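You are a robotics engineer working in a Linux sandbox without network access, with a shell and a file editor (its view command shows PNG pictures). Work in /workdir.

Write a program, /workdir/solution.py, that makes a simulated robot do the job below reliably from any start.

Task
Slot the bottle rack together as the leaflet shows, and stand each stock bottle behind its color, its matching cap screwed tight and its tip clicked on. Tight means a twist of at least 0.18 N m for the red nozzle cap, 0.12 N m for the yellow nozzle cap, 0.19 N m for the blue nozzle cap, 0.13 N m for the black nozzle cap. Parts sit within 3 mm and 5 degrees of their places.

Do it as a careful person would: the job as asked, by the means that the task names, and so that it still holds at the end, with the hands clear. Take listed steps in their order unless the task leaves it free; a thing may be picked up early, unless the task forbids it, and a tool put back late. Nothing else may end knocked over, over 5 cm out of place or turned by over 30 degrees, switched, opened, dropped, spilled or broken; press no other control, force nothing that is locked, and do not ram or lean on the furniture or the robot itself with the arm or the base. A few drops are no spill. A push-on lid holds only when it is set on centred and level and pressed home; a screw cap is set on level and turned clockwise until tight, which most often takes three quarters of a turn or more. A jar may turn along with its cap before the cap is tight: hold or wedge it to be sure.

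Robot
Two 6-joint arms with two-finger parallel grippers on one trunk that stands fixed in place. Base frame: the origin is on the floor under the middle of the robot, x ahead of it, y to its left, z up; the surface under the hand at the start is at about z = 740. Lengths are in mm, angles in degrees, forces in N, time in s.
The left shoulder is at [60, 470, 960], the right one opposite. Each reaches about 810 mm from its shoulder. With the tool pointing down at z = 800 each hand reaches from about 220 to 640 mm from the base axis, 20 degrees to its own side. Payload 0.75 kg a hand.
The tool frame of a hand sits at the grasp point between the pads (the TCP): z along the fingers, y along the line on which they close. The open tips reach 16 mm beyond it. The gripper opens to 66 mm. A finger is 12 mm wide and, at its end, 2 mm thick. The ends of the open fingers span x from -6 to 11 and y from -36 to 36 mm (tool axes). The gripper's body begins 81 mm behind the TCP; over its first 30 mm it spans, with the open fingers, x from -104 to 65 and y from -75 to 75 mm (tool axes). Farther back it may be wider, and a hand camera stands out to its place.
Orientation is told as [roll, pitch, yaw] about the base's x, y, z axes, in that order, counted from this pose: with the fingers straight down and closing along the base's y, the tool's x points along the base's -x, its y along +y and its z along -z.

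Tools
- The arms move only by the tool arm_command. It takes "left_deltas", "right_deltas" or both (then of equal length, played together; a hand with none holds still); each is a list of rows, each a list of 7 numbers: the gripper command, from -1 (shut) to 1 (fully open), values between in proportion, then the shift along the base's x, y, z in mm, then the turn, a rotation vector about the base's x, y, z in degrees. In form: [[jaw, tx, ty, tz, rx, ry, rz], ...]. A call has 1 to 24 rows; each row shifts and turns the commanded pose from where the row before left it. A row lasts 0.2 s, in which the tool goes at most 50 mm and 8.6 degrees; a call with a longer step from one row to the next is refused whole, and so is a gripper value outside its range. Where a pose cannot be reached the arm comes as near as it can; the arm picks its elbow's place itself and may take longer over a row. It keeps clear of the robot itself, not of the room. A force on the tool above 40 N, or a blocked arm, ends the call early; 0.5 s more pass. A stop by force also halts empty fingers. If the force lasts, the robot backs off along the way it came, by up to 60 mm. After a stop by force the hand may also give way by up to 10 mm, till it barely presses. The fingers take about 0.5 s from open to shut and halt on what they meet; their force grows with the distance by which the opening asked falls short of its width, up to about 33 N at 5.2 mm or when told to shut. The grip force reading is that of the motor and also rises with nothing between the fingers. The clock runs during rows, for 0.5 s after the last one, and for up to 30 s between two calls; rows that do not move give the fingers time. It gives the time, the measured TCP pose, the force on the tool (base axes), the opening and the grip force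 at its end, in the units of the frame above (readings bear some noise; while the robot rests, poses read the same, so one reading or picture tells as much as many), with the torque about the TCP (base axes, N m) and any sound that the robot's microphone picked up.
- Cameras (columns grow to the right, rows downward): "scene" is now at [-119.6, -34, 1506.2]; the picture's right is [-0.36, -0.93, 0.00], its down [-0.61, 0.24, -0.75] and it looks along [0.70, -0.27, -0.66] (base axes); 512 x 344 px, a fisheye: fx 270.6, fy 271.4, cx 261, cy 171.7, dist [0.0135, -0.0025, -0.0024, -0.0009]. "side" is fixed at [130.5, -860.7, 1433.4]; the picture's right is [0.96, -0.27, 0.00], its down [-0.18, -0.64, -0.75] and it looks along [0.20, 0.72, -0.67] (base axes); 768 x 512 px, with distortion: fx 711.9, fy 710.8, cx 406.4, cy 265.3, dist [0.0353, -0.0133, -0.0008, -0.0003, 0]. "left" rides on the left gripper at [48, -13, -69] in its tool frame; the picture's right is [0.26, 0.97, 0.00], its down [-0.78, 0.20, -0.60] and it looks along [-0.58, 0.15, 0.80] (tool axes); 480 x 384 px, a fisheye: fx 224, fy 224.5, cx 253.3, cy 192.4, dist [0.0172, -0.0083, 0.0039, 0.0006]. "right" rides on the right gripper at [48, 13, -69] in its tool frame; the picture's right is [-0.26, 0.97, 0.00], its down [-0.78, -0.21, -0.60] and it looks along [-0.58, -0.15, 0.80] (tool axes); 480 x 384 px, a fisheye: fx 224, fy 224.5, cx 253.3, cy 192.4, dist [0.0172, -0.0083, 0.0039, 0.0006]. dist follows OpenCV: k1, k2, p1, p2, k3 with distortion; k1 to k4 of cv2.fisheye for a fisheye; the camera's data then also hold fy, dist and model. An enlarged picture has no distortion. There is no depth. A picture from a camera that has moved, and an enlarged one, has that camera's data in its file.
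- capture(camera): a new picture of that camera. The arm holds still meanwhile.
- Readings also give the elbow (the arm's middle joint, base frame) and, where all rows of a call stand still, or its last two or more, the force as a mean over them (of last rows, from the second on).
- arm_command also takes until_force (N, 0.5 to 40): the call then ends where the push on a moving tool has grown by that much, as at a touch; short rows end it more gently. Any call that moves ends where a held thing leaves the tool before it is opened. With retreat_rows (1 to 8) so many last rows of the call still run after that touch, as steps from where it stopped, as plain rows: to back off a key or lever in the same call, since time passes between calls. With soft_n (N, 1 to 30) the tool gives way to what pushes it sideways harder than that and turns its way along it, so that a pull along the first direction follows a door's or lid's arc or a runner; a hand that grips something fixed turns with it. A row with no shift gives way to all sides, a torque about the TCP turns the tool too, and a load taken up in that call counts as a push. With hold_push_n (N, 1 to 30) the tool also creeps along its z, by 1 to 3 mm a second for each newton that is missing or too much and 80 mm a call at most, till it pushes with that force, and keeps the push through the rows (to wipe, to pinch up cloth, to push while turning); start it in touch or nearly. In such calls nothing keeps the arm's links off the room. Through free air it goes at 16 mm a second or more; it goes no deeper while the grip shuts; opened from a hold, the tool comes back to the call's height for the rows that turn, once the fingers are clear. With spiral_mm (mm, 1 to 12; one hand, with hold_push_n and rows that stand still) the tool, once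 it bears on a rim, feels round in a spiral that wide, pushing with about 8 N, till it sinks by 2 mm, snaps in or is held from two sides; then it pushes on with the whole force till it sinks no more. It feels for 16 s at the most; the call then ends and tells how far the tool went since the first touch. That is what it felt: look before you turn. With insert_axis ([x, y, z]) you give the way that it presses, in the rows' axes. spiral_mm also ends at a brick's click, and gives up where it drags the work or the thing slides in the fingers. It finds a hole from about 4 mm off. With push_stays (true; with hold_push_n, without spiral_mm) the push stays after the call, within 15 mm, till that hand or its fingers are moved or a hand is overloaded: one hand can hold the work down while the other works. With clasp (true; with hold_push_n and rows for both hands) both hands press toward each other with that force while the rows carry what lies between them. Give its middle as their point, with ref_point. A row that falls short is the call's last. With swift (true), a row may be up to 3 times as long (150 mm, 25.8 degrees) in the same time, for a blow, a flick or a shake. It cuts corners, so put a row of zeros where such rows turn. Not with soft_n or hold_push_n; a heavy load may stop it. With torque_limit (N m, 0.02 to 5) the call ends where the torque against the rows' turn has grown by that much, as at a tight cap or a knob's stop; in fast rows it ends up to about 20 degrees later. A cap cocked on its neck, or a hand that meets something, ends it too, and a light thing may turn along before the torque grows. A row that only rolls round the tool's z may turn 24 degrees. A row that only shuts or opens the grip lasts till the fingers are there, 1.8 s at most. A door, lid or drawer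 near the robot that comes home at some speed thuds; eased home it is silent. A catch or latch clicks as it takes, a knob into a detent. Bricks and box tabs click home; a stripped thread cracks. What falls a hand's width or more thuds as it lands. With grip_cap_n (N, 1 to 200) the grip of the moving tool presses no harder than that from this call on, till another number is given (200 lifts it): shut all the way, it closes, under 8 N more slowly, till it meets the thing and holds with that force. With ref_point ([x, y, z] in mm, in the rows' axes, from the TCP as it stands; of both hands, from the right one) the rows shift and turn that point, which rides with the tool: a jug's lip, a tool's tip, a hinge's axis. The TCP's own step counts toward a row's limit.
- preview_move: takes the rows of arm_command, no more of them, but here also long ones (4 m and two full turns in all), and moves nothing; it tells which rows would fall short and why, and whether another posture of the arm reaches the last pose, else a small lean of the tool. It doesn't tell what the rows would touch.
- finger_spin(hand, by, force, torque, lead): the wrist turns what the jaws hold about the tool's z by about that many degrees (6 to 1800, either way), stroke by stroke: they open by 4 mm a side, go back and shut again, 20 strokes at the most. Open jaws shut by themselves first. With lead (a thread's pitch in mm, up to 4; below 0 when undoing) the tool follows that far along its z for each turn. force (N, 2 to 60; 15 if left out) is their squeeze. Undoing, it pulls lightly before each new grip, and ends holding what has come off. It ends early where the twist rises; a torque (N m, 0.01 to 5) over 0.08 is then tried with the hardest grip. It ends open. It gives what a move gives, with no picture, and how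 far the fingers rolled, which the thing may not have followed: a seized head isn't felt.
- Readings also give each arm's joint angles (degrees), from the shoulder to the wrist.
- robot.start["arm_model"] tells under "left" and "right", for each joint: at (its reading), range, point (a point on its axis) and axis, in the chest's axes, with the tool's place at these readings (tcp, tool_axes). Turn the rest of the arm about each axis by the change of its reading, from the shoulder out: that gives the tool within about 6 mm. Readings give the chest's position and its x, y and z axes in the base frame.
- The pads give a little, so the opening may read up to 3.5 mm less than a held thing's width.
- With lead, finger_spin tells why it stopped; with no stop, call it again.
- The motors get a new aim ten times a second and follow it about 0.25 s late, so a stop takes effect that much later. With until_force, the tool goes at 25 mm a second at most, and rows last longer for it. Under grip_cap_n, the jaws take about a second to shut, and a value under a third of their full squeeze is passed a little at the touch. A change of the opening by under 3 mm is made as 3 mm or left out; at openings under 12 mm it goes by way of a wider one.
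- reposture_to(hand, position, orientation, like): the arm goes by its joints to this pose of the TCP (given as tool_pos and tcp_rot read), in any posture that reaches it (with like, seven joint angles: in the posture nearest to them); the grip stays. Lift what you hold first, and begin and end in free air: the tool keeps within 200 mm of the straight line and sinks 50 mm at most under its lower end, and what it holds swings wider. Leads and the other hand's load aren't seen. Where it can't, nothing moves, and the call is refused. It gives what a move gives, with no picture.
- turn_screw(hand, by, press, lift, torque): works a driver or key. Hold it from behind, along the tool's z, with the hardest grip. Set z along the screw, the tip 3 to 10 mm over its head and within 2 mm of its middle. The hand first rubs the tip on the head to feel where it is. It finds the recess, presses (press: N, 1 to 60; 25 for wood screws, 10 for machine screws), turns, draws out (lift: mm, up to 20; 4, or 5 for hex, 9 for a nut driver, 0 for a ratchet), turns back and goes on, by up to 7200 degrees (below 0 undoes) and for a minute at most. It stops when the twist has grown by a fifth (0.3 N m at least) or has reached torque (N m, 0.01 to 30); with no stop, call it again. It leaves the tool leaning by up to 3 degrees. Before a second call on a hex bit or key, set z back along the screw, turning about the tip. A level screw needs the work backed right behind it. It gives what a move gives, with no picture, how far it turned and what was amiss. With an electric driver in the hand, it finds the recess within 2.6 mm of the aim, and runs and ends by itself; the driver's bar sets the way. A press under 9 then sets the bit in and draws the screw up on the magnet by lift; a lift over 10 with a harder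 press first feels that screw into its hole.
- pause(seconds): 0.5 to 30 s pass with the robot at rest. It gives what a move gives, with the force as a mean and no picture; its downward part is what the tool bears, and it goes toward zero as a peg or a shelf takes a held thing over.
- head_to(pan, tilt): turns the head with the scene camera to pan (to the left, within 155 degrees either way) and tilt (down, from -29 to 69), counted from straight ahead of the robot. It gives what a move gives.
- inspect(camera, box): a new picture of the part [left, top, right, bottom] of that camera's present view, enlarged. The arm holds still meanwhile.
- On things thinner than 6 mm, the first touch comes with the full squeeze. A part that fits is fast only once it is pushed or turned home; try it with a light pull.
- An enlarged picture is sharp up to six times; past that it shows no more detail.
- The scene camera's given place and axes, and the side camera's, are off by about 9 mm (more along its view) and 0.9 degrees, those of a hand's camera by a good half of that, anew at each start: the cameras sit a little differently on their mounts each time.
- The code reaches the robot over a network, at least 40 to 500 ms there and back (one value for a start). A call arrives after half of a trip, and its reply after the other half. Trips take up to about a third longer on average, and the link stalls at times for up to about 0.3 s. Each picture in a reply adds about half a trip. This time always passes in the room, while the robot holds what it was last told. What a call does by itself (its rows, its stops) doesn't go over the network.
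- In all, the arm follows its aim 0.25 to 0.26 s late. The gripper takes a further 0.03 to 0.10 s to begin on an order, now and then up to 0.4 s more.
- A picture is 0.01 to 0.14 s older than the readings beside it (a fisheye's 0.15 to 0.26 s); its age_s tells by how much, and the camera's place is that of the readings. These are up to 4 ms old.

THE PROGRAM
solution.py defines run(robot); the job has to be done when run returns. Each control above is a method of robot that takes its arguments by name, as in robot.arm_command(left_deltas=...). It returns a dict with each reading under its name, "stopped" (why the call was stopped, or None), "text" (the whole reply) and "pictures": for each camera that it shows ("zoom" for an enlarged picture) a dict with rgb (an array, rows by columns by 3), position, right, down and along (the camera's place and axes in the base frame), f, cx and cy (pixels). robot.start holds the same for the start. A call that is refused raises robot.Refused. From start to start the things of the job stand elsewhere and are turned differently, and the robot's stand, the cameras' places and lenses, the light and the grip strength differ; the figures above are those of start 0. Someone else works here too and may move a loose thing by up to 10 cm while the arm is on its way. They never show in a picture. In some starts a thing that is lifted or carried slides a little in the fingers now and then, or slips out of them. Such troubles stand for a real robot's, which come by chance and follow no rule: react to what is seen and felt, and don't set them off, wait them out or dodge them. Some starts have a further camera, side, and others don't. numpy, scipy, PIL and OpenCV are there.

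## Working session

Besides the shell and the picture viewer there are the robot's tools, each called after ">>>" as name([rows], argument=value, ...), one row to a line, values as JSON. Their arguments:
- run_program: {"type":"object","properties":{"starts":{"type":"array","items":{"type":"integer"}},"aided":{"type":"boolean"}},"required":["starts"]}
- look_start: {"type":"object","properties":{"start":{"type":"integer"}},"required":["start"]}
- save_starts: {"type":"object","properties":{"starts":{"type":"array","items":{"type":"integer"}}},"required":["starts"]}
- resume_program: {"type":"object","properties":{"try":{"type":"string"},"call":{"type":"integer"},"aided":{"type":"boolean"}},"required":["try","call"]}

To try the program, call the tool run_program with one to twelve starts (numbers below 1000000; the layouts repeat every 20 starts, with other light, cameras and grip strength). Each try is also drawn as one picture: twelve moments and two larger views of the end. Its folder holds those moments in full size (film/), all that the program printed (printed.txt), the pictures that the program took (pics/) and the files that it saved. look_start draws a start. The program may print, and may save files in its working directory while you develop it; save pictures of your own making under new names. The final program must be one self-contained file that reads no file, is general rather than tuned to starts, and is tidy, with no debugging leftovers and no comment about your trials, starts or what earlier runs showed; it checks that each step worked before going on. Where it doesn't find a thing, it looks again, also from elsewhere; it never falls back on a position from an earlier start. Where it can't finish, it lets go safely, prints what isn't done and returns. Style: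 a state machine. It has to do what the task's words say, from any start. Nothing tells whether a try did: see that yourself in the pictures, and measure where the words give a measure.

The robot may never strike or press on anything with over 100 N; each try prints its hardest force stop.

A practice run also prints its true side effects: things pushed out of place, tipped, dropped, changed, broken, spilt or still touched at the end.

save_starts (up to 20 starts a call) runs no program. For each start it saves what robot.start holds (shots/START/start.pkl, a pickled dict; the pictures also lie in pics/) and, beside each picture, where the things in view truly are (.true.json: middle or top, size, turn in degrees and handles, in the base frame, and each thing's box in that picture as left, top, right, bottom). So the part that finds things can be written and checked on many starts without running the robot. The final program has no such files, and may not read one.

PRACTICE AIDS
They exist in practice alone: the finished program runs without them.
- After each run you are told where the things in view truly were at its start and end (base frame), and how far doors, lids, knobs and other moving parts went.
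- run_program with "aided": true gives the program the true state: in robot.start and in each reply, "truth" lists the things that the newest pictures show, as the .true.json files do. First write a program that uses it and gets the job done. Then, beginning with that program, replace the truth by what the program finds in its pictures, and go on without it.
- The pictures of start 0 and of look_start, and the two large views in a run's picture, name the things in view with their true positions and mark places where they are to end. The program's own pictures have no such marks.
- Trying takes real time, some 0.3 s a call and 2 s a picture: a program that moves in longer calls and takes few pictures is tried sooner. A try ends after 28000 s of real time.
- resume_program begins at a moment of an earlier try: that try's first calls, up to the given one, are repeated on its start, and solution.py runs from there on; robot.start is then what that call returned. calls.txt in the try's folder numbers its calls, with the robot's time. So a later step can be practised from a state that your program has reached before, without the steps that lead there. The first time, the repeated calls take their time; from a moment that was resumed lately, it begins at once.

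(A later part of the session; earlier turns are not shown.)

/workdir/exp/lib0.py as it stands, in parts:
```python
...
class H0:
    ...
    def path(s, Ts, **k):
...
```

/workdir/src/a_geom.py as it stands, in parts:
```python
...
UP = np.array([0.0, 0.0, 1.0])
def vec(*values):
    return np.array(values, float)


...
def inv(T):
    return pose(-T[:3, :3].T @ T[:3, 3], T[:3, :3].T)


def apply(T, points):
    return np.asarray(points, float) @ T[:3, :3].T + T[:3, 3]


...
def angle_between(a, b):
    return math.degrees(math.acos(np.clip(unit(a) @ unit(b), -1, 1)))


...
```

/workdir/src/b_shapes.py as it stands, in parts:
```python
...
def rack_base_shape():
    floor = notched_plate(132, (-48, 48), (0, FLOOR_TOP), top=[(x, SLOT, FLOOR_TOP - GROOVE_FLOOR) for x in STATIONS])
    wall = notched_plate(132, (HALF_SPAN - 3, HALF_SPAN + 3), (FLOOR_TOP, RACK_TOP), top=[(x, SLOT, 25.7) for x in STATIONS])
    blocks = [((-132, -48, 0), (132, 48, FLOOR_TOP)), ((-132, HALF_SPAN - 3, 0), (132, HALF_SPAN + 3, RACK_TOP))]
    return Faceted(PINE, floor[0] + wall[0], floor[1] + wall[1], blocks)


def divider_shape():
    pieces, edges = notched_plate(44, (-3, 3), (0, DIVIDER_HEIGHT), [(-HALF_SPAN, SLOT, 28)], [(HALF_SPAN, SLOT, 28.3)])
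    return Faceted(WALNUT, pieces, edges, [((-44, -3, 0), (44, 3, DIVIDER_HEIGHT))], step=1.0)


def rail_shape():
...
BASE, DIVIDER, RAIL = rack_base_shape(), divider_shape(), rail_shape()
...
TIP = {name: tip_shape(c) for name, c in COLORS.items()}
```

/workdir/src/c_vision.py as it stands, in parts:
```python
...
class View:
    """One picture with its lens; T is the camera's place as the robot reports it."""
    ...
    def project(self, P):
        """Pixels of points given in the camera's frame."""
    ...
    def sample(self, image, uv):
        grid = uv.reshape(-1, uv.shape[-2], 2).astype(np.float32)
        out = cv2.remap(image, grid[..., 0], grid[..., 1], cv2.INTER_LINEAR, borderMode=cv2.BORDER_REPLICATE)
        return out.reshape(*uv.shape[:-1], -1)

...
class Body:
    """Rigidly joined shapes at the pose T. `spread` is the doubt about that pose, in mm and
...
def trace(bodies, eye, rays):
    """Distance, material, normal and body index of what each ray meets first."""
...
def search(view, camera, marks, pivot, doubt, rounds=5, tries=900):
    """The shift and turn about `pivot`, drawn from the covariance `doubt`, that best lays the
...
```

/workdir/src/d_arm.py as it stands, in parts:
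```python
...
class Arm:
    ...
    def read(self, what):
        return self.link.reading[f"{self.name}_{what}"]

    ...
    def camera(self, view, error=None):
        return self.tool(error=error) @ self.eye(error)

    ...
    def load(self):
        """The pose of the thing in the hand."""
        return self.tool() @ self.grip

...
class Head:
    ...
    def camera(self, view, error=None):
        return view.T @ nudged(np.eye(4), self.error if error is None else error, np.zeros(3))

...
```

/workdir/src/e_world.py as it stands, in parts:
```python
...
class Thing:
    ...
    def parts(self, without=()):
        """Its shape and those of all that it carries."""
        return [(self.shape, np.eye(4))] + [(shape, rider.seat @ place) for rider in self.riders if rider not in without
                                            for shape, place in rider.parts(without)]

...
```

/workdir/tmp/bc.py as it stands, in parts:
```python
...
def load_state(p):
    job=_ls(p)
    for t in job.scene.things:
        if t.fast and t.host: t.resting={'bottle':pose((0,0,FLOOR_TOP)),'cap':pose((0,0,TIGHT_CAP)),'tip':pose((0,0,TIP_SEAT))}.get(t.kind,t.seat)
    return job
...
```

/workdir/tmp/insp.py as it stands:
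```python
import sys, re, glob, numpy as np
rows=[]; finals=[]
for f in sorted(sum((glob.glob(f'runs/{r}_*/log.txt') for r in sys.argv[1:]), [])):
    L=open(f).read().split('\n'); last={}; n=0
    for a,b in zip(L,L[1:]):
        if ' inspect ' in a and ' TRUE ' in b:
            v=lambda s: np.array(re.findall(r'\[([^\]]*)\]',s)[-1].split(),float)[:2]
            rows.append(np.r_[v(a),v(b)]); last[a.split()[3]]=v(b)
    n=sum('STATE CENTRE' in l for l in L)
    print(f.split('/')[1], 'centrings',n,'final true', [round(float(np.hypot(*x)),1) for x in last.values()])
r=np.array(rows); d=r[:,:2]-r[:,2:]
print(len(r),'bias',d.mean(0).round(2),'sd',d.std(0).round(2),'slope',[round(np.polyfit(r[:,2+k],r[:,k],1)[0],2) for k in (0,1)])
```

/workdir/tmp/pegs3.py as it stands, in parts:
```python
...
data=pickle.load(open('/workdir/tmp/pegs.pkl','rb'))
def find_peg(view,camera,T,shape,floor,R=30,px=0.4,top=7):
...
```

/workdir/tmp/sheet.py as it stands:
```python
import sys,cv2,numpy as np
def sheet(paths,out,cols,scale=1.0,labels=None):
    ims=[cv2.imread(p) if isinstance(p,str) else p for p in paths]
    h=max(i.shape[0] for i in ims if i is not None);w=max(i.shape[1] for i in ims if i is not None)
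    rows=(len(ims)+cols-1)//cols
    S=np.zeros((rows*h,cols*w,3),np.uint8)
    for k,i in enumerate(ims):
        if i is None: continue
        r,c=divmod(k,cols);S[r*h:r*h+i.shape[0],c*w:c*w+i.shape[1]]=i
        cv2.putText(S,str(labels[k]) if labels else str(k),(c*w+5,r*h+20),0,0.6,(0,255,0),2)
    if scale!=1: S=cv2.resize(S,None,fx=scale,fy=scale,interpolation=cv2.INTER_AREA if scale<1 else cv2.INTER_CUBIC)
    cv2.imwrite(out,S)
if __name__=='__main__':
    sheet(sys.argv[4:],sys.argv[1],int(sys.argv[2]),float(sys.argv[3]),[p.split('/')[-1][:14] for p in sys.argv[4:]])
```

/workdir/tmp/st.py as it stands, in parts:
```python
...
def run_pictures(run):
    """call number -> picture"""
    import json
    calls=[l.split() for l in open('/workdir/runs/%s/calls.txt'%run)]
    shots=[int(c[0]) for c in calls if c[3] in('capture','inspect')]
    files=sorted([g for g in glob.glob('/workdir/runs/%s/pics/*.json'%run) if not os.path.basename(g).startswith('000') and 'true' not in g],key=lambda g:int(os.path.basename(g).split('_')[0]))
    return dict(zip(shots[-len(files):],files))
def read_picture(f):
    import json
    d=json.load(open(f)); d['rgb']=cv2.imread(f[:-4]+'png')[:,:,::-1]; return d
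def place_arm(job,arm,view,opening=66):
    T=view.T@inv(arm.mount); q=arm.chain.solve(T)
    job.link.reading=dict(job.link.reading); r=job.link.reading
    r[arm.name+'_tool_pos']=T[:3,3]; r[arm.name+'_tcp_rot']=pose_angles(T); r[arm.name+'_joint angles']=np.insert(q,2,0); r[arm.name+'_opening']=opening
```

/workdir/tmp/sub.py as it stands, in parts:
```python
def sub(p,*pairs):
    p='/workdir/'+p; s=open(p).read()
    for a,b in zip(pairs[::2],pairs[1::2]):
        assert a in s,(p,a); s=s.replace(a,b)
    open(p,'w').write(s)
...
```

View /workdir/tmp/s.jpg

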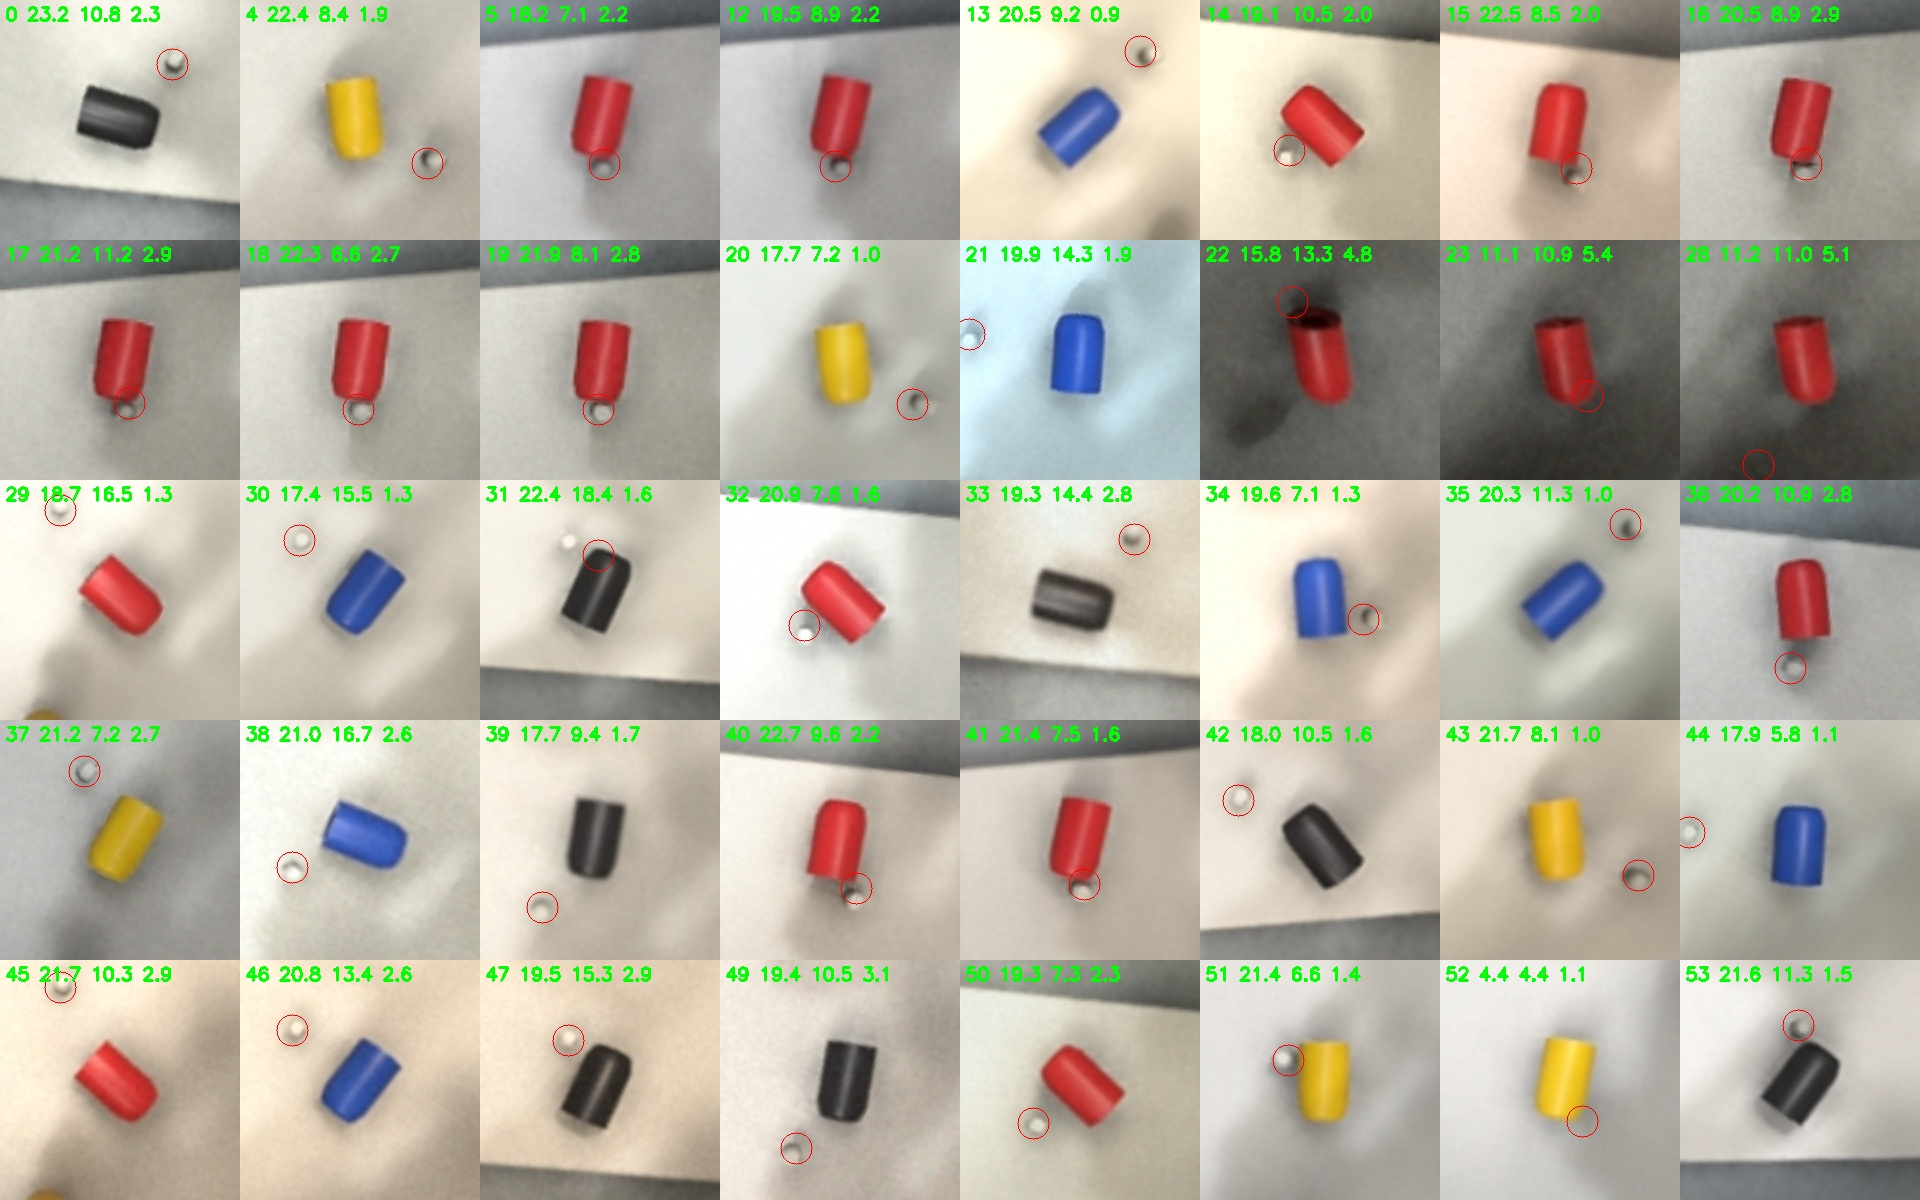

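```bash
cd /workdir && cat > tmp/pegs4.py <<'EOF'
exec(open('/workdir/tmp/pegs3.py').read().split("if __name__")[0])
# oblique views of pegs: any right-hand picture of the run in which the peg is near and seen at 40..70 deg from vertical
ims=[];lab=[]
for k in (46,45,47,43,44,49,53,37,42,50):
    run,sc,name,f,cast,cam,tool,T,more=data[k]
    v=View(read_picture(f),cast); floor=T[2,3]-6.2
    p=find_peg(v,cam,T,TIP['red'],floor)[0]; foot=np.r_[p[:2],floor]
    job=load_state(f'/workdir/runs/{run}/state_{sc:04d}.pkl'); arm=job.hands.right
    best=None
    for c,g in run_pictures(run).items():
        if not g.endswith('right.json'): continue
        import json
        d=json.load(open(g)); pos=np.array(d['position']); ray=foot-pos; dist=np.linalg.norm(ray)
        ang=angle_between(ray,-UP)
        if 35<ang<75 and dist<170 and angle_between(ray,np.array(d['along']))<45 and (best is None or dist<best[0]): best=(dist,g,ang)
    if best is None: continue
    w=View(read_picture(best[1]),cast); place_arm(job,arm,w); c2=arm.camera(w)
    uv=w.project(apply(inv(c2),np.array([foot+UP*h for h in (0,5,10)])))
    c=uv[1].astype(int); S=8; R=22
    im=cv2.resize(w.rgb[max(0,c[1]-R):c[1]+R,max(0,c[0]-R):c[0]+R,::-1],None,fx=S,fy=S,interpolation=cv2.INTER_CUBIC)
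    for q in uv: cv2.circle(im,tuple(((q-(c-R)+0.5)*S).astype(int)+(60,0)),3,(0,0,255),-1)
    ims.append(im); lab.append(f'{k} d{best[0]:.0f} a{best[2]:.0f}')
sheet(ims,'/workdir/tmp/s.jpg',5,1.0,lab)
EOF
export OMP_NUM_THREADS=1 OPENBLAS_NUM_THREADS=1; python3 tmp/pegs4.py
```

```text
(no output)
```

View /workdir/tmp/s.jpg

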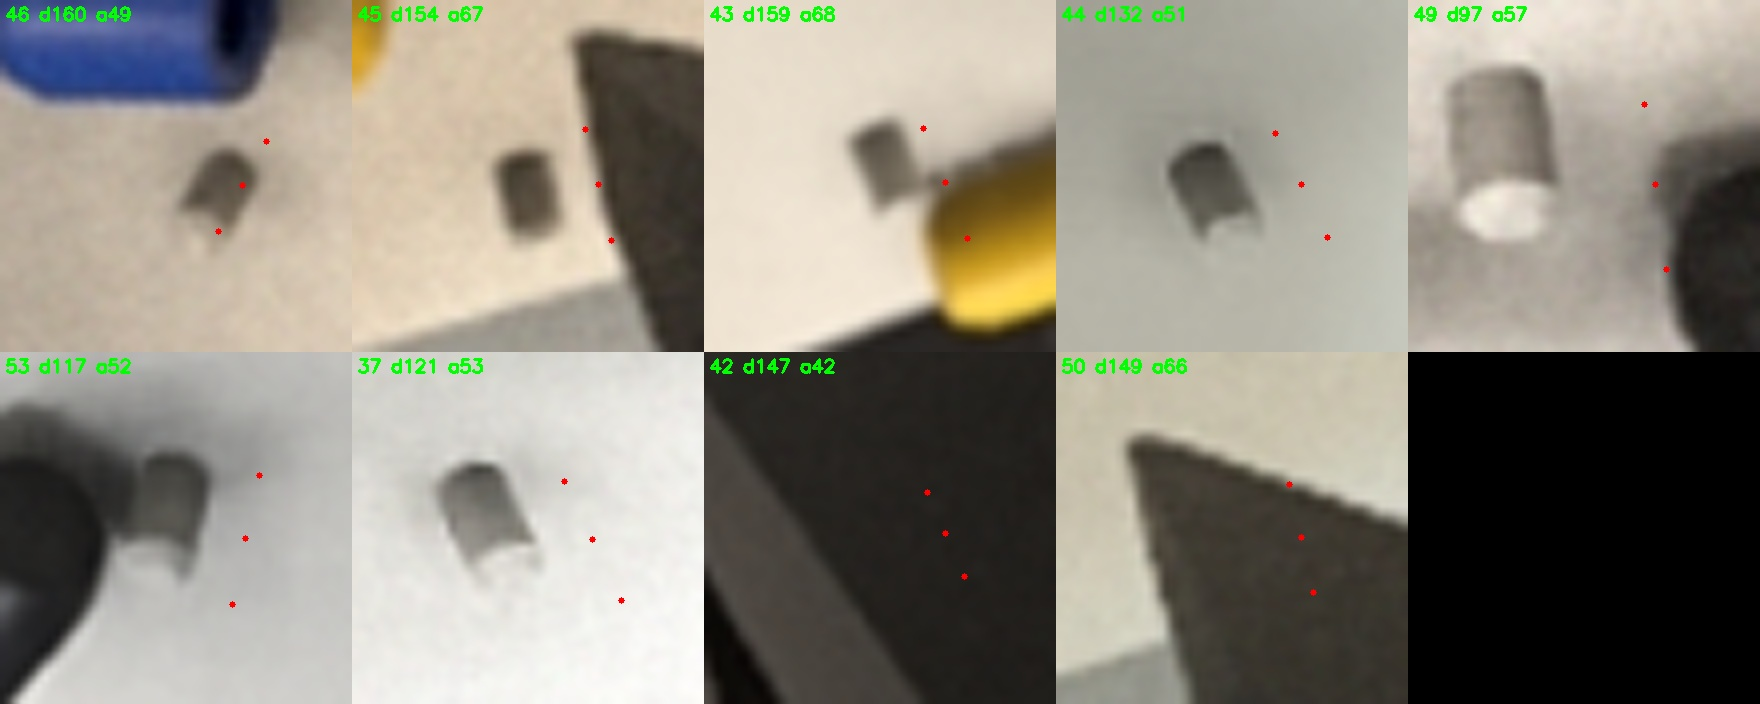

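```bash
cd /workdir && sed -n 200,437p src/c_vision.py | grep -n "^def \|^class " ; tail -32 src/c_vision.py; sed -n 110,165p src/e_world.py; cat tmp/sub.py; sed -n 225,245p src/b_shapes.py
```

```text
16:def snugness(view, camera, bodies, index):
25:def skew_rows(gradient, arm):
30:def nudged(T, step, pivot):
35:def deviation(T, reference):
39:def refine(views, camera, bodies, doubt=None, reaches=(8, 4, 2.5), anchors=None, noise=1.0):
108:def patches(view, camera, bodies, indices, count=260):
136:def search(view, camera, marks, pivot, doubt, rounds=5, tries=900):
158:def stencil(shape, T, eye):
181:def hidden_by(view, camera, bodies, coarse=3):
189:def candidates(view, camera, shape, rest, spots, hidden, most):
237:def spot_stride(shape):
        return scores.max(), spot + (best[0], best[1], 0), yaw + best[2]

    def distinct(found, count):
        best = []
        for score, spot, yaw in sorted(found, key=lambda item: -item[0]):
            if len(best) < count and all(np.linalg.norm(spot - s) > 0.3 * shape.radius + 4 or abs(wrap(yaw - y)) > 100 for _, s, y in best):
                best.append((score, spot, yaw))
        return best

    stride = spot_stride(shape)
    probes = apply(rest, shape.middle + 0.7 * (shape.points[::len(shape.points) // 16] - shape.middle)) * (0.15, 0.15, 1)
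    paints = {shape.material} | {label[4] for label in getattr(shape, "labels", ())[1:]}
    promise = sum(chance(spots[:, None] + probes, paint) - 0.12 * (paint != shape.material) for paint in paints).mean(1)
    spots = spots[promise > min(0.3, 0.6 * promise.max(initial=0) + 0.05) - 0.12 * (len(paints) - 1)]
    if not len(spots):
        return []
    spots = spots[rng.permutation(len(spots))[:1500]]
    cells = np.floor(spots[:, :2] / (0.35 * np.linalg.norm(spots.mean(0) - eye)))
    turns = 1 if isinstance(shape, Turned) and rest[2, 2] > 0.99 else int(np.clip(shape.radius / 2, 16, 40))
    found = []
    for cell in np.unique(cells, axis=0):
        here = spots[(cells == cell).all(1)]
        for yaw in np.arange(turns) * 360 / turns:
            points, materials, weights = stencil(shape, pose(here.mean(0), rot_z(yaw)) @ rest, eye)
            scores = chance(here[:, None] + (points - here.mean(0)), materials) @ weights
            found += [(scores[k], here[k], yaw) for k in np.argsort(-scores)[:most] if scores[k] > 0.1]
    found = [polished(spot, yaw) for _, spot, yaw in distinct(found, 2 * most + 10)]
    return [pose(spot, rot_z(yaw)) @ rest for _, spot, yaw in distinct(found, most)]


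def spot_stride(shape):
    return float(np.clip(shape.radius / 10, 2.5, 10.0))
    """A map of the bare table top and of the leaflet behind the work, made from a view from the head."""

    CELL, LOW, HIGH = 3.0, vec(150, -600), vec(820, 780)

    def __init__(self, view, camera, things):
        xs, ys = (np.arange(self.LOW[k], self.HIGH[k], self.CELL) for k in (0, 1))
        grid = np.dstack([*np.meshgrid(xs, ys, indexing="ij"), np.full((len(xs), len(ys)), TABLE_TOP)])
        uv = view.project(apply(inv(camera), grid))
        looks = view.sample(cv2.GaussianBlur(view.features, (0, 0), 1.2), uv)
        base = next(thing for thing in things if thing.kind == "base")
        covered = view.sample(hidden_by(view, camera, [Body(base.shape, base.T)], 4).astype(np.float32), uv)[..., 0]
        reach = base.shape.gap(apply(inv(base.T), grid.reshape(-1, 3))).reshape(uv.shape[:2])
        under = ((cv2.dilate(covered, np.ones((5, 5))) > 0) & (reach < 60)) | (reach < 18)
        miss = looks - np.median(looks[~under & (reach < 70)], axis=0)
        change = cv2.morphologyEx(looks, cv2.MORPH_GRADIENT, np.ones((3, 3))).max(-1)
        even = change < max(0.075, 2.5 * np.median(change[~under & (reach < 70)]))
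        bare = even & (np.hypot(miss[..., 0], miss[..., 1]) < 0.09) & (miss[..., 2] > -0.55) & view.shows(uv)
        bare = cv2.morphologyEx((bare | under).astype(np.uint8), cv2.MORPH_OPEN, np.ones((7, 7)))
        _, labels = cv2.connectedComponents(bare, connectivity=4)
        bare = (labels == np.bincount(labels[reach < 10]).argmax()).astype(np.uint8)
        self.bare = cv2.dilate(cv2.morphologyEx(bare, cv2.MORPH_CLOSE, np.ones((9, 9))), np.ones((3, 3))) > 0
        self.space = self.CELL * (cv2.distanceTransform(np.pad(self.bare, 1).astype(np.uint8), cv2.DIST_L2, 5)[1:-1, 1:-1] - 0.5)
        last = median_filter(xs[-1 - self.bare[::-1].argmax(0)] * self.bare.any(0), 9)
        foot = np.flatnonzero((last > base.T[0, 3] + 30) & (np.abs(np.roll(last, 6) - np.roll(last, -6)) < 24))
        self.far = np.full(len(ys), self.HIGH[0])
        if len(foot):
            nearest = foot[np.abs(ys[:, None] - ys[foot]).argmin(1)]
            self.far = np.where(np.abs(ys - ys[nearest]) < 150, last[nearest], self.far)
        for thing in things:
            beside = np.abs(ys - thing.middle[1]) < 40
            self.far[beside] = np.maximum(self.far[beside], thing.middle[0] + 35)

    def index(self, points):
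        cell = np.rint((np.asarray(points)[..., :2] - self.LOW) / self.CELL).astype(int)
        return tuple(np.moveaxis(np.clip(cell, 0, np.array(self.bare.shape) - 1), -1, 0))

    def room(self, points):
        """How far the bare top reaches around the points."""
        return self.space[self.index(points)]

    def floor(self, points):
        return np.where(self.bare[self.index(points)], TABLE_TOP, MAT_TOP)

    def before_leaflet(self, points):
        far = self.far[self.index(points)[1]]
        return np.where(far < self.HIGH[0] - 20, far + 0.25 * (points[..., 2] - TABLE_TOP) - points[..., 0], 1e3)


def spots_around(centre, reach, thing):
    """A grid of places for a thing's middle; `reach` is a radius or half the sides of a box."""
    step = spot_stride(thing.shape)
    half = np.ones(2) * reach
    offsets = np.dstack(np.meshgrid(*[np.arange(-h, h + step, step) for h in half])).reshape(-1, 2)
    if np.isscalar(reach):
        offsets = offsets[np.linalg.norm(offsets, axis=1) <= reach]
    return np.asarray(centre[:2]) + offsets
def sub(p,*pairs):
    p='/workdir/'+p; s=open(p).read()
    for a,b in zip(pairs[::2],pairs[1::2]):
        assert a in s,(p,a); s=s.replace(a,b)
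    open(p,'w').write(s)
def between(p,a,b,new):
    p='/workdir/'+p; s=open(p).read(); i=s.index(a); j=s.index(b,i) if b else len(s); open(p,'w').write(s[:i]+new+s[j:])
def bottle_shape(c):
    return Turned(c, [(0, 0, WHITE, 0), (21.5, 0, WHITE, 0), (23.4, 2, WHITE, 0), (23.4, 14, c, 1), (23.4, 79, WHITE, 1),
                      (23.4, 84, WHITE, 0), (21.8, 87.5, WHITE, 0), (13, 93, WHITE, 0), (13, BOTTLE_HEIGHT, WHITE, 0),
                      (11.8, BOTTLE_HEIGHT, MOTLEY, 1), (11.8, 92, MOTLEY, 0), (0, 92, MOTLEY, 0)], [(23.4, 85), (20.5, 89), (13, BOTTLE_HEIGHT)])


def cap_shape(c):
    return Turned(c, [(0, 0, c, 0), (16.2, 0, c, 1), (16.2, 13, c, 1), (7.2, 13, c, 0), (4.6, 18.5, c, 0), (3, 18.5, c, 0),
                      (3, 27, c, 0), (1.7, CAP_HEIGHT, c, 1), (0, CAP_HEIGHT, c, 0)],
                  [(16.3, 13), (7, 18.5), (3, CAP_HEIGHT)], step=0.6)


def tip_shape(c):
    return Turned(c, [(0, 0, c, 0), (6.25, 0, c, 1), (6.25, 15, c, 0), (5.6, 17, c, 0), (4.2, TIP_HEIGHT - 0.2, c, 1),
                      (0, TIP_HEIGHT, c, 0)], [(6.25, TIP_HEIGHT)], step=0.5)


BASE, DIVIDER, RAIL = rack_base_shape(), divider_shape(), rail_shape()
BOTTLE = {name: bottle_shape(c) for name, c in COLORS.items()}
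CAP = {name: cap_shape(c) for name, c in COLORS.items()}
TIP = {name: tip_shape(c) for name, c in COLORS.items()}
```

```bash
cd /workdir && cat > tmp/capbias.py <<'EOF'
import glob,re,numpy as np
rows=[]
for log in sorted(glob.glob('/workdir/runs/04[0-9]_*/log.txt')+glob.glob('/workdir/runs/03[0-9]_*/log.txt')):
    L=open(log).read().split('\n')
    for i,l in enumerate(L):
        if re.search(r'STATE FIT set the \w+ cap on',l):
            B=[];first=None;hs=[]
            for m in L[i+1:i+14]:
                if 'STATE' in m: break
                b=re.search(r'BIAS cap \[([^\]]*)\]',m)
                if b: B.append(np.array(b[1].split(),float))
                g=re.search(r'go (\S+) \[([^\]]*)\]',m)
                if g and g[1]=='14.0': hs.append(float(g[2].split()[2]))
                if g and g[1]=='0.0': first=np.array(g[2].split(),float); break
            if len(B)>=2 and first is not None: rows.append((log.split('/')[-2],B[0],B[-1],hs[-1],first))
A=np.array([np.r_[r[1],r[2],r[3],r[4][:3]] for r in rows]); print(len(A))
r0,r1=np.hypot(A[:,0],A[:,1]),np.hypot(A[:,3],A[:,4])
print('first look',np.percentile(r0,[50,80,95,100]).round(2),'second',np.percentile(r1,[50,80,95,100]).round(2))
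print('look height',np.percentile(A[:,6],[0,10,50,90,100]))
for lo,hi in((0,12.5),(12.5,13.5),(13.5,14.5),(14.5,30)):
    m=(A[:,6]>=lo)&(A[:,6]<hi); print(lo,hi,m.sum(),r1[m].mean().round(2),r1[m].max().round(2))
for r,a in zip(rows,A):
    if a[9]>3: print(r[0],a.round(1))
EOF
python3 tmp/capbias.py
```

```text
70
first look [0.8  1.18 1.54 2.44] second [0.94 1.57 2.23 2.57]
look height [ 8.2  10.89 12.85 15.03 19.5 ]
0 12.5 29 1.01 2.28
12.5 13.5 18 1.38 2.57
13.5 14.5 9 0.7 1.02
14.5 30 14 0.92 1.68
034_start201 [ 1.   0.9  0.6  1.   2.   0.3 13.2  2.6  0.7  7.8]
034_start203 [ 0.4  0.   2.   0.9  0.4  0.5 13.8  3.3 -1.   8.9]
034_start203 [ 1.  -0.3 -0.6  0.2 -0.9  0.2 13.   3.  -0.8  6.8]
034_start204 [-1.6 -0.1  0.9 -2.5 -0.6  1.4 12.9  0.1  2.5  9.1]
034_start208 [ 0.5 -0.  -0.3  1.5 -0.3  1.3 12.2  4.5 -0.7 10.3]
034_start210 [-0.1  1.6  0.2  0.5  0.6 -0.2  9.5  3.  -0.1  6.7]
034_start214 [ 0.6 -0.5 -1.1  0.3 -0.2 -0.6 15.5  5.3  0.2  7. ]
041_start220 [ 1.1  0.3 -0.2  1.8  1.3  1.7 11.3  2.6 -0.3  8.2]
041_start225 [ 1.1  0.6  0.1  0.6  1.4  0.6 11.7  1.9 -0.1  7.7]
041_start228 [ 0.5  0.3 -0.7  1.2 -0.1 -0.5 19.5  0.3 -1.3  6.3]
041_start231 [ 0.7  0.4 -0.3  1.8  1.4  0.7 11.1  2.1  0.7  6.9]
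041_start235 [-0.8  0.1 -0.8 -0.  -0.1  0.3 14.8  2.9  0.4  7.4]
041_start237 [ 1.4  2.   1.6  1.3  0.   1.4 10.9  3.1 -0.5  9.2]
041_start239 [ 1.2  0.3  2.2  1.1  1.7  0.7 12.6  2.1 -0.7  7.7]
041_start239 [-0.2 -0.4  0.1 -0.3 -0.8 -0.6 11.7 -0.8  0.6  6.7]
```

```bash
cd /workdir && grep -h "has slipped" runs/0[2-4]*/printed.txt | sort | uniq -c; grep -l "has slipped" runs/0[2-4]*/printed.txt | tr '\n' ' '; echo; grep -h "STATE RECOVER" runs/03[4-9]*/log.txt runs/04*/log.txt | sed -E 's/^\[[0-9 ]*\] STATE RECOVER //; s/(red|blue|black|yellow) /C /g; s/divider [0-9]/divider/; s/[0-9]+ N.*//' | cut -c1-130 | sort | uniq -c | sort -rn | head -40; grep -c clings runs/041*/log.txt | tr '\n' ' '; python3 tmp/insp.py 041 | tail -30
```

```text
      2 The black tip has slipped from the fingers.
      1 The divider has slipped from the fingers.
      1 The red tip has slipped from the fingers.
runs/024_start140/printed.txt runs/024_start142/printed.txt runs/025_start173/printed.txt runs/029_start193/printed.txt 
     14 stand the C bottle in the rack the C bottle is not where it was
     14 set the C cap on the C cap is not where it was
     10 click the C tip on the C tip is not where it was
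      7 set the C cap on the C bottle is not where it was
      6 click the C tip on the C tip can't be taken as it lies
      3 click the C tip on the fingers did not close on the C tip
      3 click the C tip on the C tip does not go into its place
      2 set the C cap on the fingers did not close on the C cap
      2 set the C cap on the base is not where it was
      2 click the C tip on the C bottle is not where it was
      1 slot in the rail the rail's notches do not catch the dividers
      1 slot in divider the divider's notch does not catch the wall
      1 slot in divider the divider does not enter its slot
      1 set the C cap on the right arm was stopped: stopped in row 4 (right hand): the force on the tool passed its limit at 
      1 click the C tip on the right hand is held up by something
      1 click the C tip on the right arm was stopped: stopped in row 1 (right hand): the force on the tool passed its limit at 
      1 click the C tip on the left hand is held up by something
runs/041_start220/log.txt:0 runs/041_start222/log.txt:0 runs/041_start223/log.txt:0 runs/041_start225/log.txt:1 runs/041_start228/log.txt:0 runs/041_start229/log.txt:1 runs/041_start231/log.txt:0 runs/041_start235/log.txt:0 runs/041_start236/log.txt:1 runs/041_start237/log.txt:0 runs/041_start238/log.txt:0 runs/041_start239/log.txt:0 041_start220 centrings 0 final true []
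041_start222 centrings 5 final true [0.6, 1.2, 1.3, 1.3]
041_start223 centrings 4 final true [0.6, 1.2, 0.9, 1.3]
041_start225 centrings 3 final true [1.7, 0.4, 1.8, 2.3]
041_start228 centrings 1 final true [0.1, 1.5, 0.7, 0.9]
041_start229 centrings 1 final true [1.6, 1.5, 0.9, 0.9]
041_start231 centrings 0 final true [1.1, 1.6, 1.1, 1.1]
041_start235 centrings 2 final true [2.3, 0.5, 2.3, 1.6]
041_start236 centrings 0 final true []
041_start237 centrings 2 final true [0.7, 0.8, 2.1, 1.7]
041_start238 centrings 8 final true [1.5, 1.2, 1.0, 0.7]
041_start239 centrings 4 final true [1.6, 0.8, 0.6, 0.4]
70 bias [-0.25  0.2 ] sd [0.47 0.56] slope [np.float64(0.81), np.float64(0.88)]
```

```bash
cd /workdir && grep "STATE RECOVER" runs/03[4-9]*/log.txt | grep "stand the\|set the" | cut -c1-150 | awk -F: '{c[$1]++; if(c[$1]<=2) print}'; echo; sed -n 612,628p runs/041_start235/log.txt | cut -c1-200; echo; sed -n 348,358p runs/041_start235/log.txt | cut -c1-200; echo;  sed -n 524,545p runs/041_start238/log.txt | cut -c1-260
```

```text
runs/034_start203/log.txt:[657 1003] STATE RECOVER set the blue cap on the blue cap is not where it was
runs/034_start203/log.txt:[676 1042] STATE RECOVER set the blue cap on the blue cap is not where it was
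runs/034_start206/log.txt:[488 788] STATE RECOVER set the black cap on the black cap is not where it was
runs/034_start217/log.txt:[1120 1848] STATE RECOVER stand the blue bottle in the rack the blue bottle is not where it was
runs/034_start217/log.txt:[1134 1872] STATE RECOVER stand the blue bottle in the rack the blue bottle is not where it was

[934 1618] check blue tip [ 0.  -0.1  0.7] 2.1
[934 1618] STATE CHOOSE  
[934 1618] STATE EXAMINE click the black tip on 
[936 1622] spot black tip [(0.77, [257.0, -66.0, 748.0], 1)]
[937 1622]   look black tip 1.00/18 [ 0.2  0.2 -0.2  0.1 -0.   0. ] [11]
[937 1622] STATE TAKE click the black tip on 
[937 1622] plan black tip 0 left 2.5 12.5 [69. 59. 49.  2. 72.  7.] [56. 18. 99.  2. 62.  1.] 0
[942 1640]   look black tip 1.00/24 [ 0.4 -0.9 -0.3  0.   0.  -0. ] [14]
[944 1643]   look black tip 1.00/36 [-0.6  1.  -0.4  0.1  0.1  0. ] [22]
[951 1651] STATE RECOVER click the black tip on the left hand is held up by something
[954 1656] STATE CHOOSE  
[954 1656] STATE TAKE click the black tip on 
[954 1656] plan black tip 0 left 3.0 12.5 [69. 59. 50.  2. 71. 52.] [56. 18. 99.  2. 62.  1.] 0
[956 1658]   look black tip 1.00/22 [-0.  -0.9 -0.3  0.   0.  -0. ] [13]
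[958 1660]   look black tip 0.91/35 [ 0.2  0.3 -0.5  0.1  0.1  0. ] [18]
[960 1664]   shut black tip 11.5 33.0
[962 1668] STATE FIT click the black tip on 

[444 795]   look base 0.83/180 [-0.  -0.4  0.2 -0.2  0.1  0.2] | red bottle 0.68/41 [ 0.1 -0.3  0.2 -0.3  0.3  0.2] | red cap 0.91/96 [ 0.5  0.1  0.  -0.   0.3  0.2] [137, 137]
[444 795] check red cap [-0.   0.2  0.1] 0.4
[444 795] STATE CHOOSE  
[444 795] STATE TAKE set the yellow cap on 
[444 795] plan yellow cap 0 right 10.6 32.4 [ 48.  38.  99. -14.  71. 162.] [61. 51. 50. -5. 46. 11.] 32
[448 809]   look yellow cap 0.00/97 [ 0.2 -2.9  0.2 -0.  -0.   0. ] [-39, -39]
[448 809] STATE RECOVER set the yellow cap on the yellow cap is not where it was
[451 814] STATE CHOOSE  
[451 814] STATE FIND set the yellow cap on 
[453 819] spot yellow cap [(0.79, [406.0, -246.0, 748.0], 1)]
[453 819] STATE EXAMINE set the yellow cap on 

[824 1177] STATE CHOOSE  
[824 1177] STATE EXAMINE click the red tip on 
[827 1188] spot red tip [(0.88, [333.0, -374.0, 754.0], 0)]
[828 1188]   look red tip 0.96/26 [ 0.1 -0.   0.4 -0.   0.   0.1] [15]
[828 1188] STATE TAKE click the red tip on 
[828 1188] plan red tip 0 right 26.9 12.5 [ 18.  16. 136.   0.  28. -24.] [ 41.  65.  56. 111.  61.  54.] 90
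[830 1191]   look red tip 1.00/28 [-0.1 -0.2  0.1 -0.   0.   0.2] [17]
[832 1192]   look red tip 1.00/32 [-0.8  0.2  0.1  0.   0.   0.1] [19]
[835 1196]    REPLY arm_command {'stopped': 'stopped in row 1 (right hand): the force on the tool passed its limit at 43 N (the readings are from after the stop); the commanded pose is now the measured one', 'stopped in row 1 (right hand)': 'the force on the t
[835 1196] STATE RECOVER click the red tip on the right arm was stopped: stopped in row 1 (right hand): the force on the tool passed its limit at 43 N (the readings are from after the stop); the commanded pose is now the measured one
[838 1200] STATE CHOOSE  
[838 1200] STATE TAKE click the red tip on 
[838 1200] plan red tip 7 right 15.2 18.7 [ 17.  16. 136.   0.  28.  65.] [55. 55. 59.  1. 66. 11.] 90
[840 1207]   look red tip 0.89/27 [ 0.8  0.6  0.2 -0.   0.  -0. ] [13]
[842 1208]   look red tip 0.86/36 [-0.1  0.2  0.3 -0.  -0.   0. ] [17]
[847 1214]   shut red tip 18.3 33.2
[849 1217] STATE PUT_ASIDE click the red tip on 
[850 1217]   look  | HELD 1.00/22 [ 0.  -0.2 -0.5  0.   0.  -0. ] [13, 13]
[858 1228]   look red tip 1.00/25 [ 0.7  0.9  0.1 -0.  -0.  -0.4] [15]
[858 1228] STATE CHOOSE  
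[858 1228] STATE TAKE click the red tip on 
[858 1228] plan red tip 0 right 15.7 12.5 [40. 59. 62. 44. 69. 67.] [ 48.  50.  58.  46.  36. -61.] 50
```

```bash
cd /workdir && python3 - <<'EOF'
import sys; sys.path.insert(0,'tmp')
from sub import sub
sub('src/b_shapes.py','''BASE, DIVIDER, RAIL = rack_base_shape(), divider_shape(), rail_shape()
''','''BASE, DIVIDER, RAIL = rack_base_shape(), divider_shape(), rail_shape()
PEG_RADIUS, PEG_HEIGHT = 2.5, 7.0
''')
sub('src/c_vision.py','''def spot_stride(shape):''','''def peg_beside(view, camera, body, floor, reach=24.0, cell=0.4):
    """The foot of a peg near the body, seen as a small pale blob with edges all round; or None."""
    steps = np.arange(-reach, reach, cell)
    x, y, _ = apply(body.T, body.parts[0][0].middle)
    grid = np.dstack([*np.meshgrid(x + steps, y + steps), np.full((len(steps), len(steps)), floor + 0.8 * PEG_HEIGHT)])
    looks = view.sample(view.features, view.project(apply(inv(camera), grid)))
    rays = (grid - camera[:3, 3]).reshape(-1, 3)
    hidden = trace([body], camera[:3, 3], rays / np.linalg.norm(rays, axis=1, keepdims=True))[3].reshape(looks.shape[:2]) >= 0
    hidden |= (np.abs(looks - np.median(looks, axis=(0, 1))) > (0.25, 0.25, 1.0)).any(-1)
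    room = cell * cv2.distanceTransform(np.uint8(~hidden), cv2.DIST_L2, 5)
    free = np.float32(room > 1.5)

    def around(image, mm):
        return cv2.GaussianBlur(image * free, (0, 0), mm / cell) / (cv2.GaussianBlur(free, (0, 0), mm / cell) + 0.1)

    u, v = (np.clip(slope - around(slope, 2.0), -0.08, 0.08) for slope in np.gradient(looks[..., 2], cell))
    uu, uv, vv = (around(product, 1.6) for product in (u * u, u * v, v * v))
    roundness = ((uu + vv) / 2 - np.hypot((uu - vv) / 2, uv)) * (room > 2)
    best = np.unravel_index(roundness.argmax(), roundness.shape)
    return vec(*grid[best][:2], floor) if roundness[best] > 0.035 ** 2 else None


def spot_stride(shape):''')
EOF
cat > tmp/pegs5.py <<'EOF'
exec(open('/workdir/tmp/st.py').read())
sys.path.insert(0,'/workdir/tmp')
from sheet import sheet
data=pickle.load(open('/workdir/tmp/pegs.pkl','rb'))
ims=[];lab=[]
for k,(run,sc,name,f,cast,cam,tool,T,more) in enumerate(data):
    if k in(1,2,3,48,6,7,8,9,10,11,24,25,26,27): continue
    v=View(read_picture(f),cast); floor=T[2,3]-6.2
    p=peg_beside(v,cam,Body(TIP['red'],T),floor)
    mid=apply(T,TIP['red'].middle); g=np.arange(-30,30,0.25)
    P=np.dstack([*np.meshgrid(mid[0]+g,mid[1]+g),np.full((len(g),len(g)),floor+7)])
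    im=v.sample(v.rgb,v.project(apply(inv(cam),P)))[:,:,::-1].copy()
    if p is not None: cv2.circle(im,tuple(np.rint((p[:2]-mid[:2]+30)*4).astype(int)),10,(0,0,255),1)
    ims.append(im); lab.append(f'{k}')
sheet(ims,'/workdir/tmp/s.jpg',8,1.0,lab)
EOF
export OMP_NUM_THREADS=1 OPENBLAS_NUM_THREADS=1; cat tmp/env.py; python3 tmp/pegs5.py
```

```text
import sys,pickle,glob,time,os; sys.path.insert(0,'/workdir/tmp')
for f in sorted(glob.glob('/workdir/src/[a-y]_*.py')): exec(compile(open(f).read(),f,'exec'))
exec(open('/workdir/tmp/draw.py').read())
from sheet import sheet
from truth import truth
np.set_printoptions(precision=2,suppress=True,linewidth=200)
```

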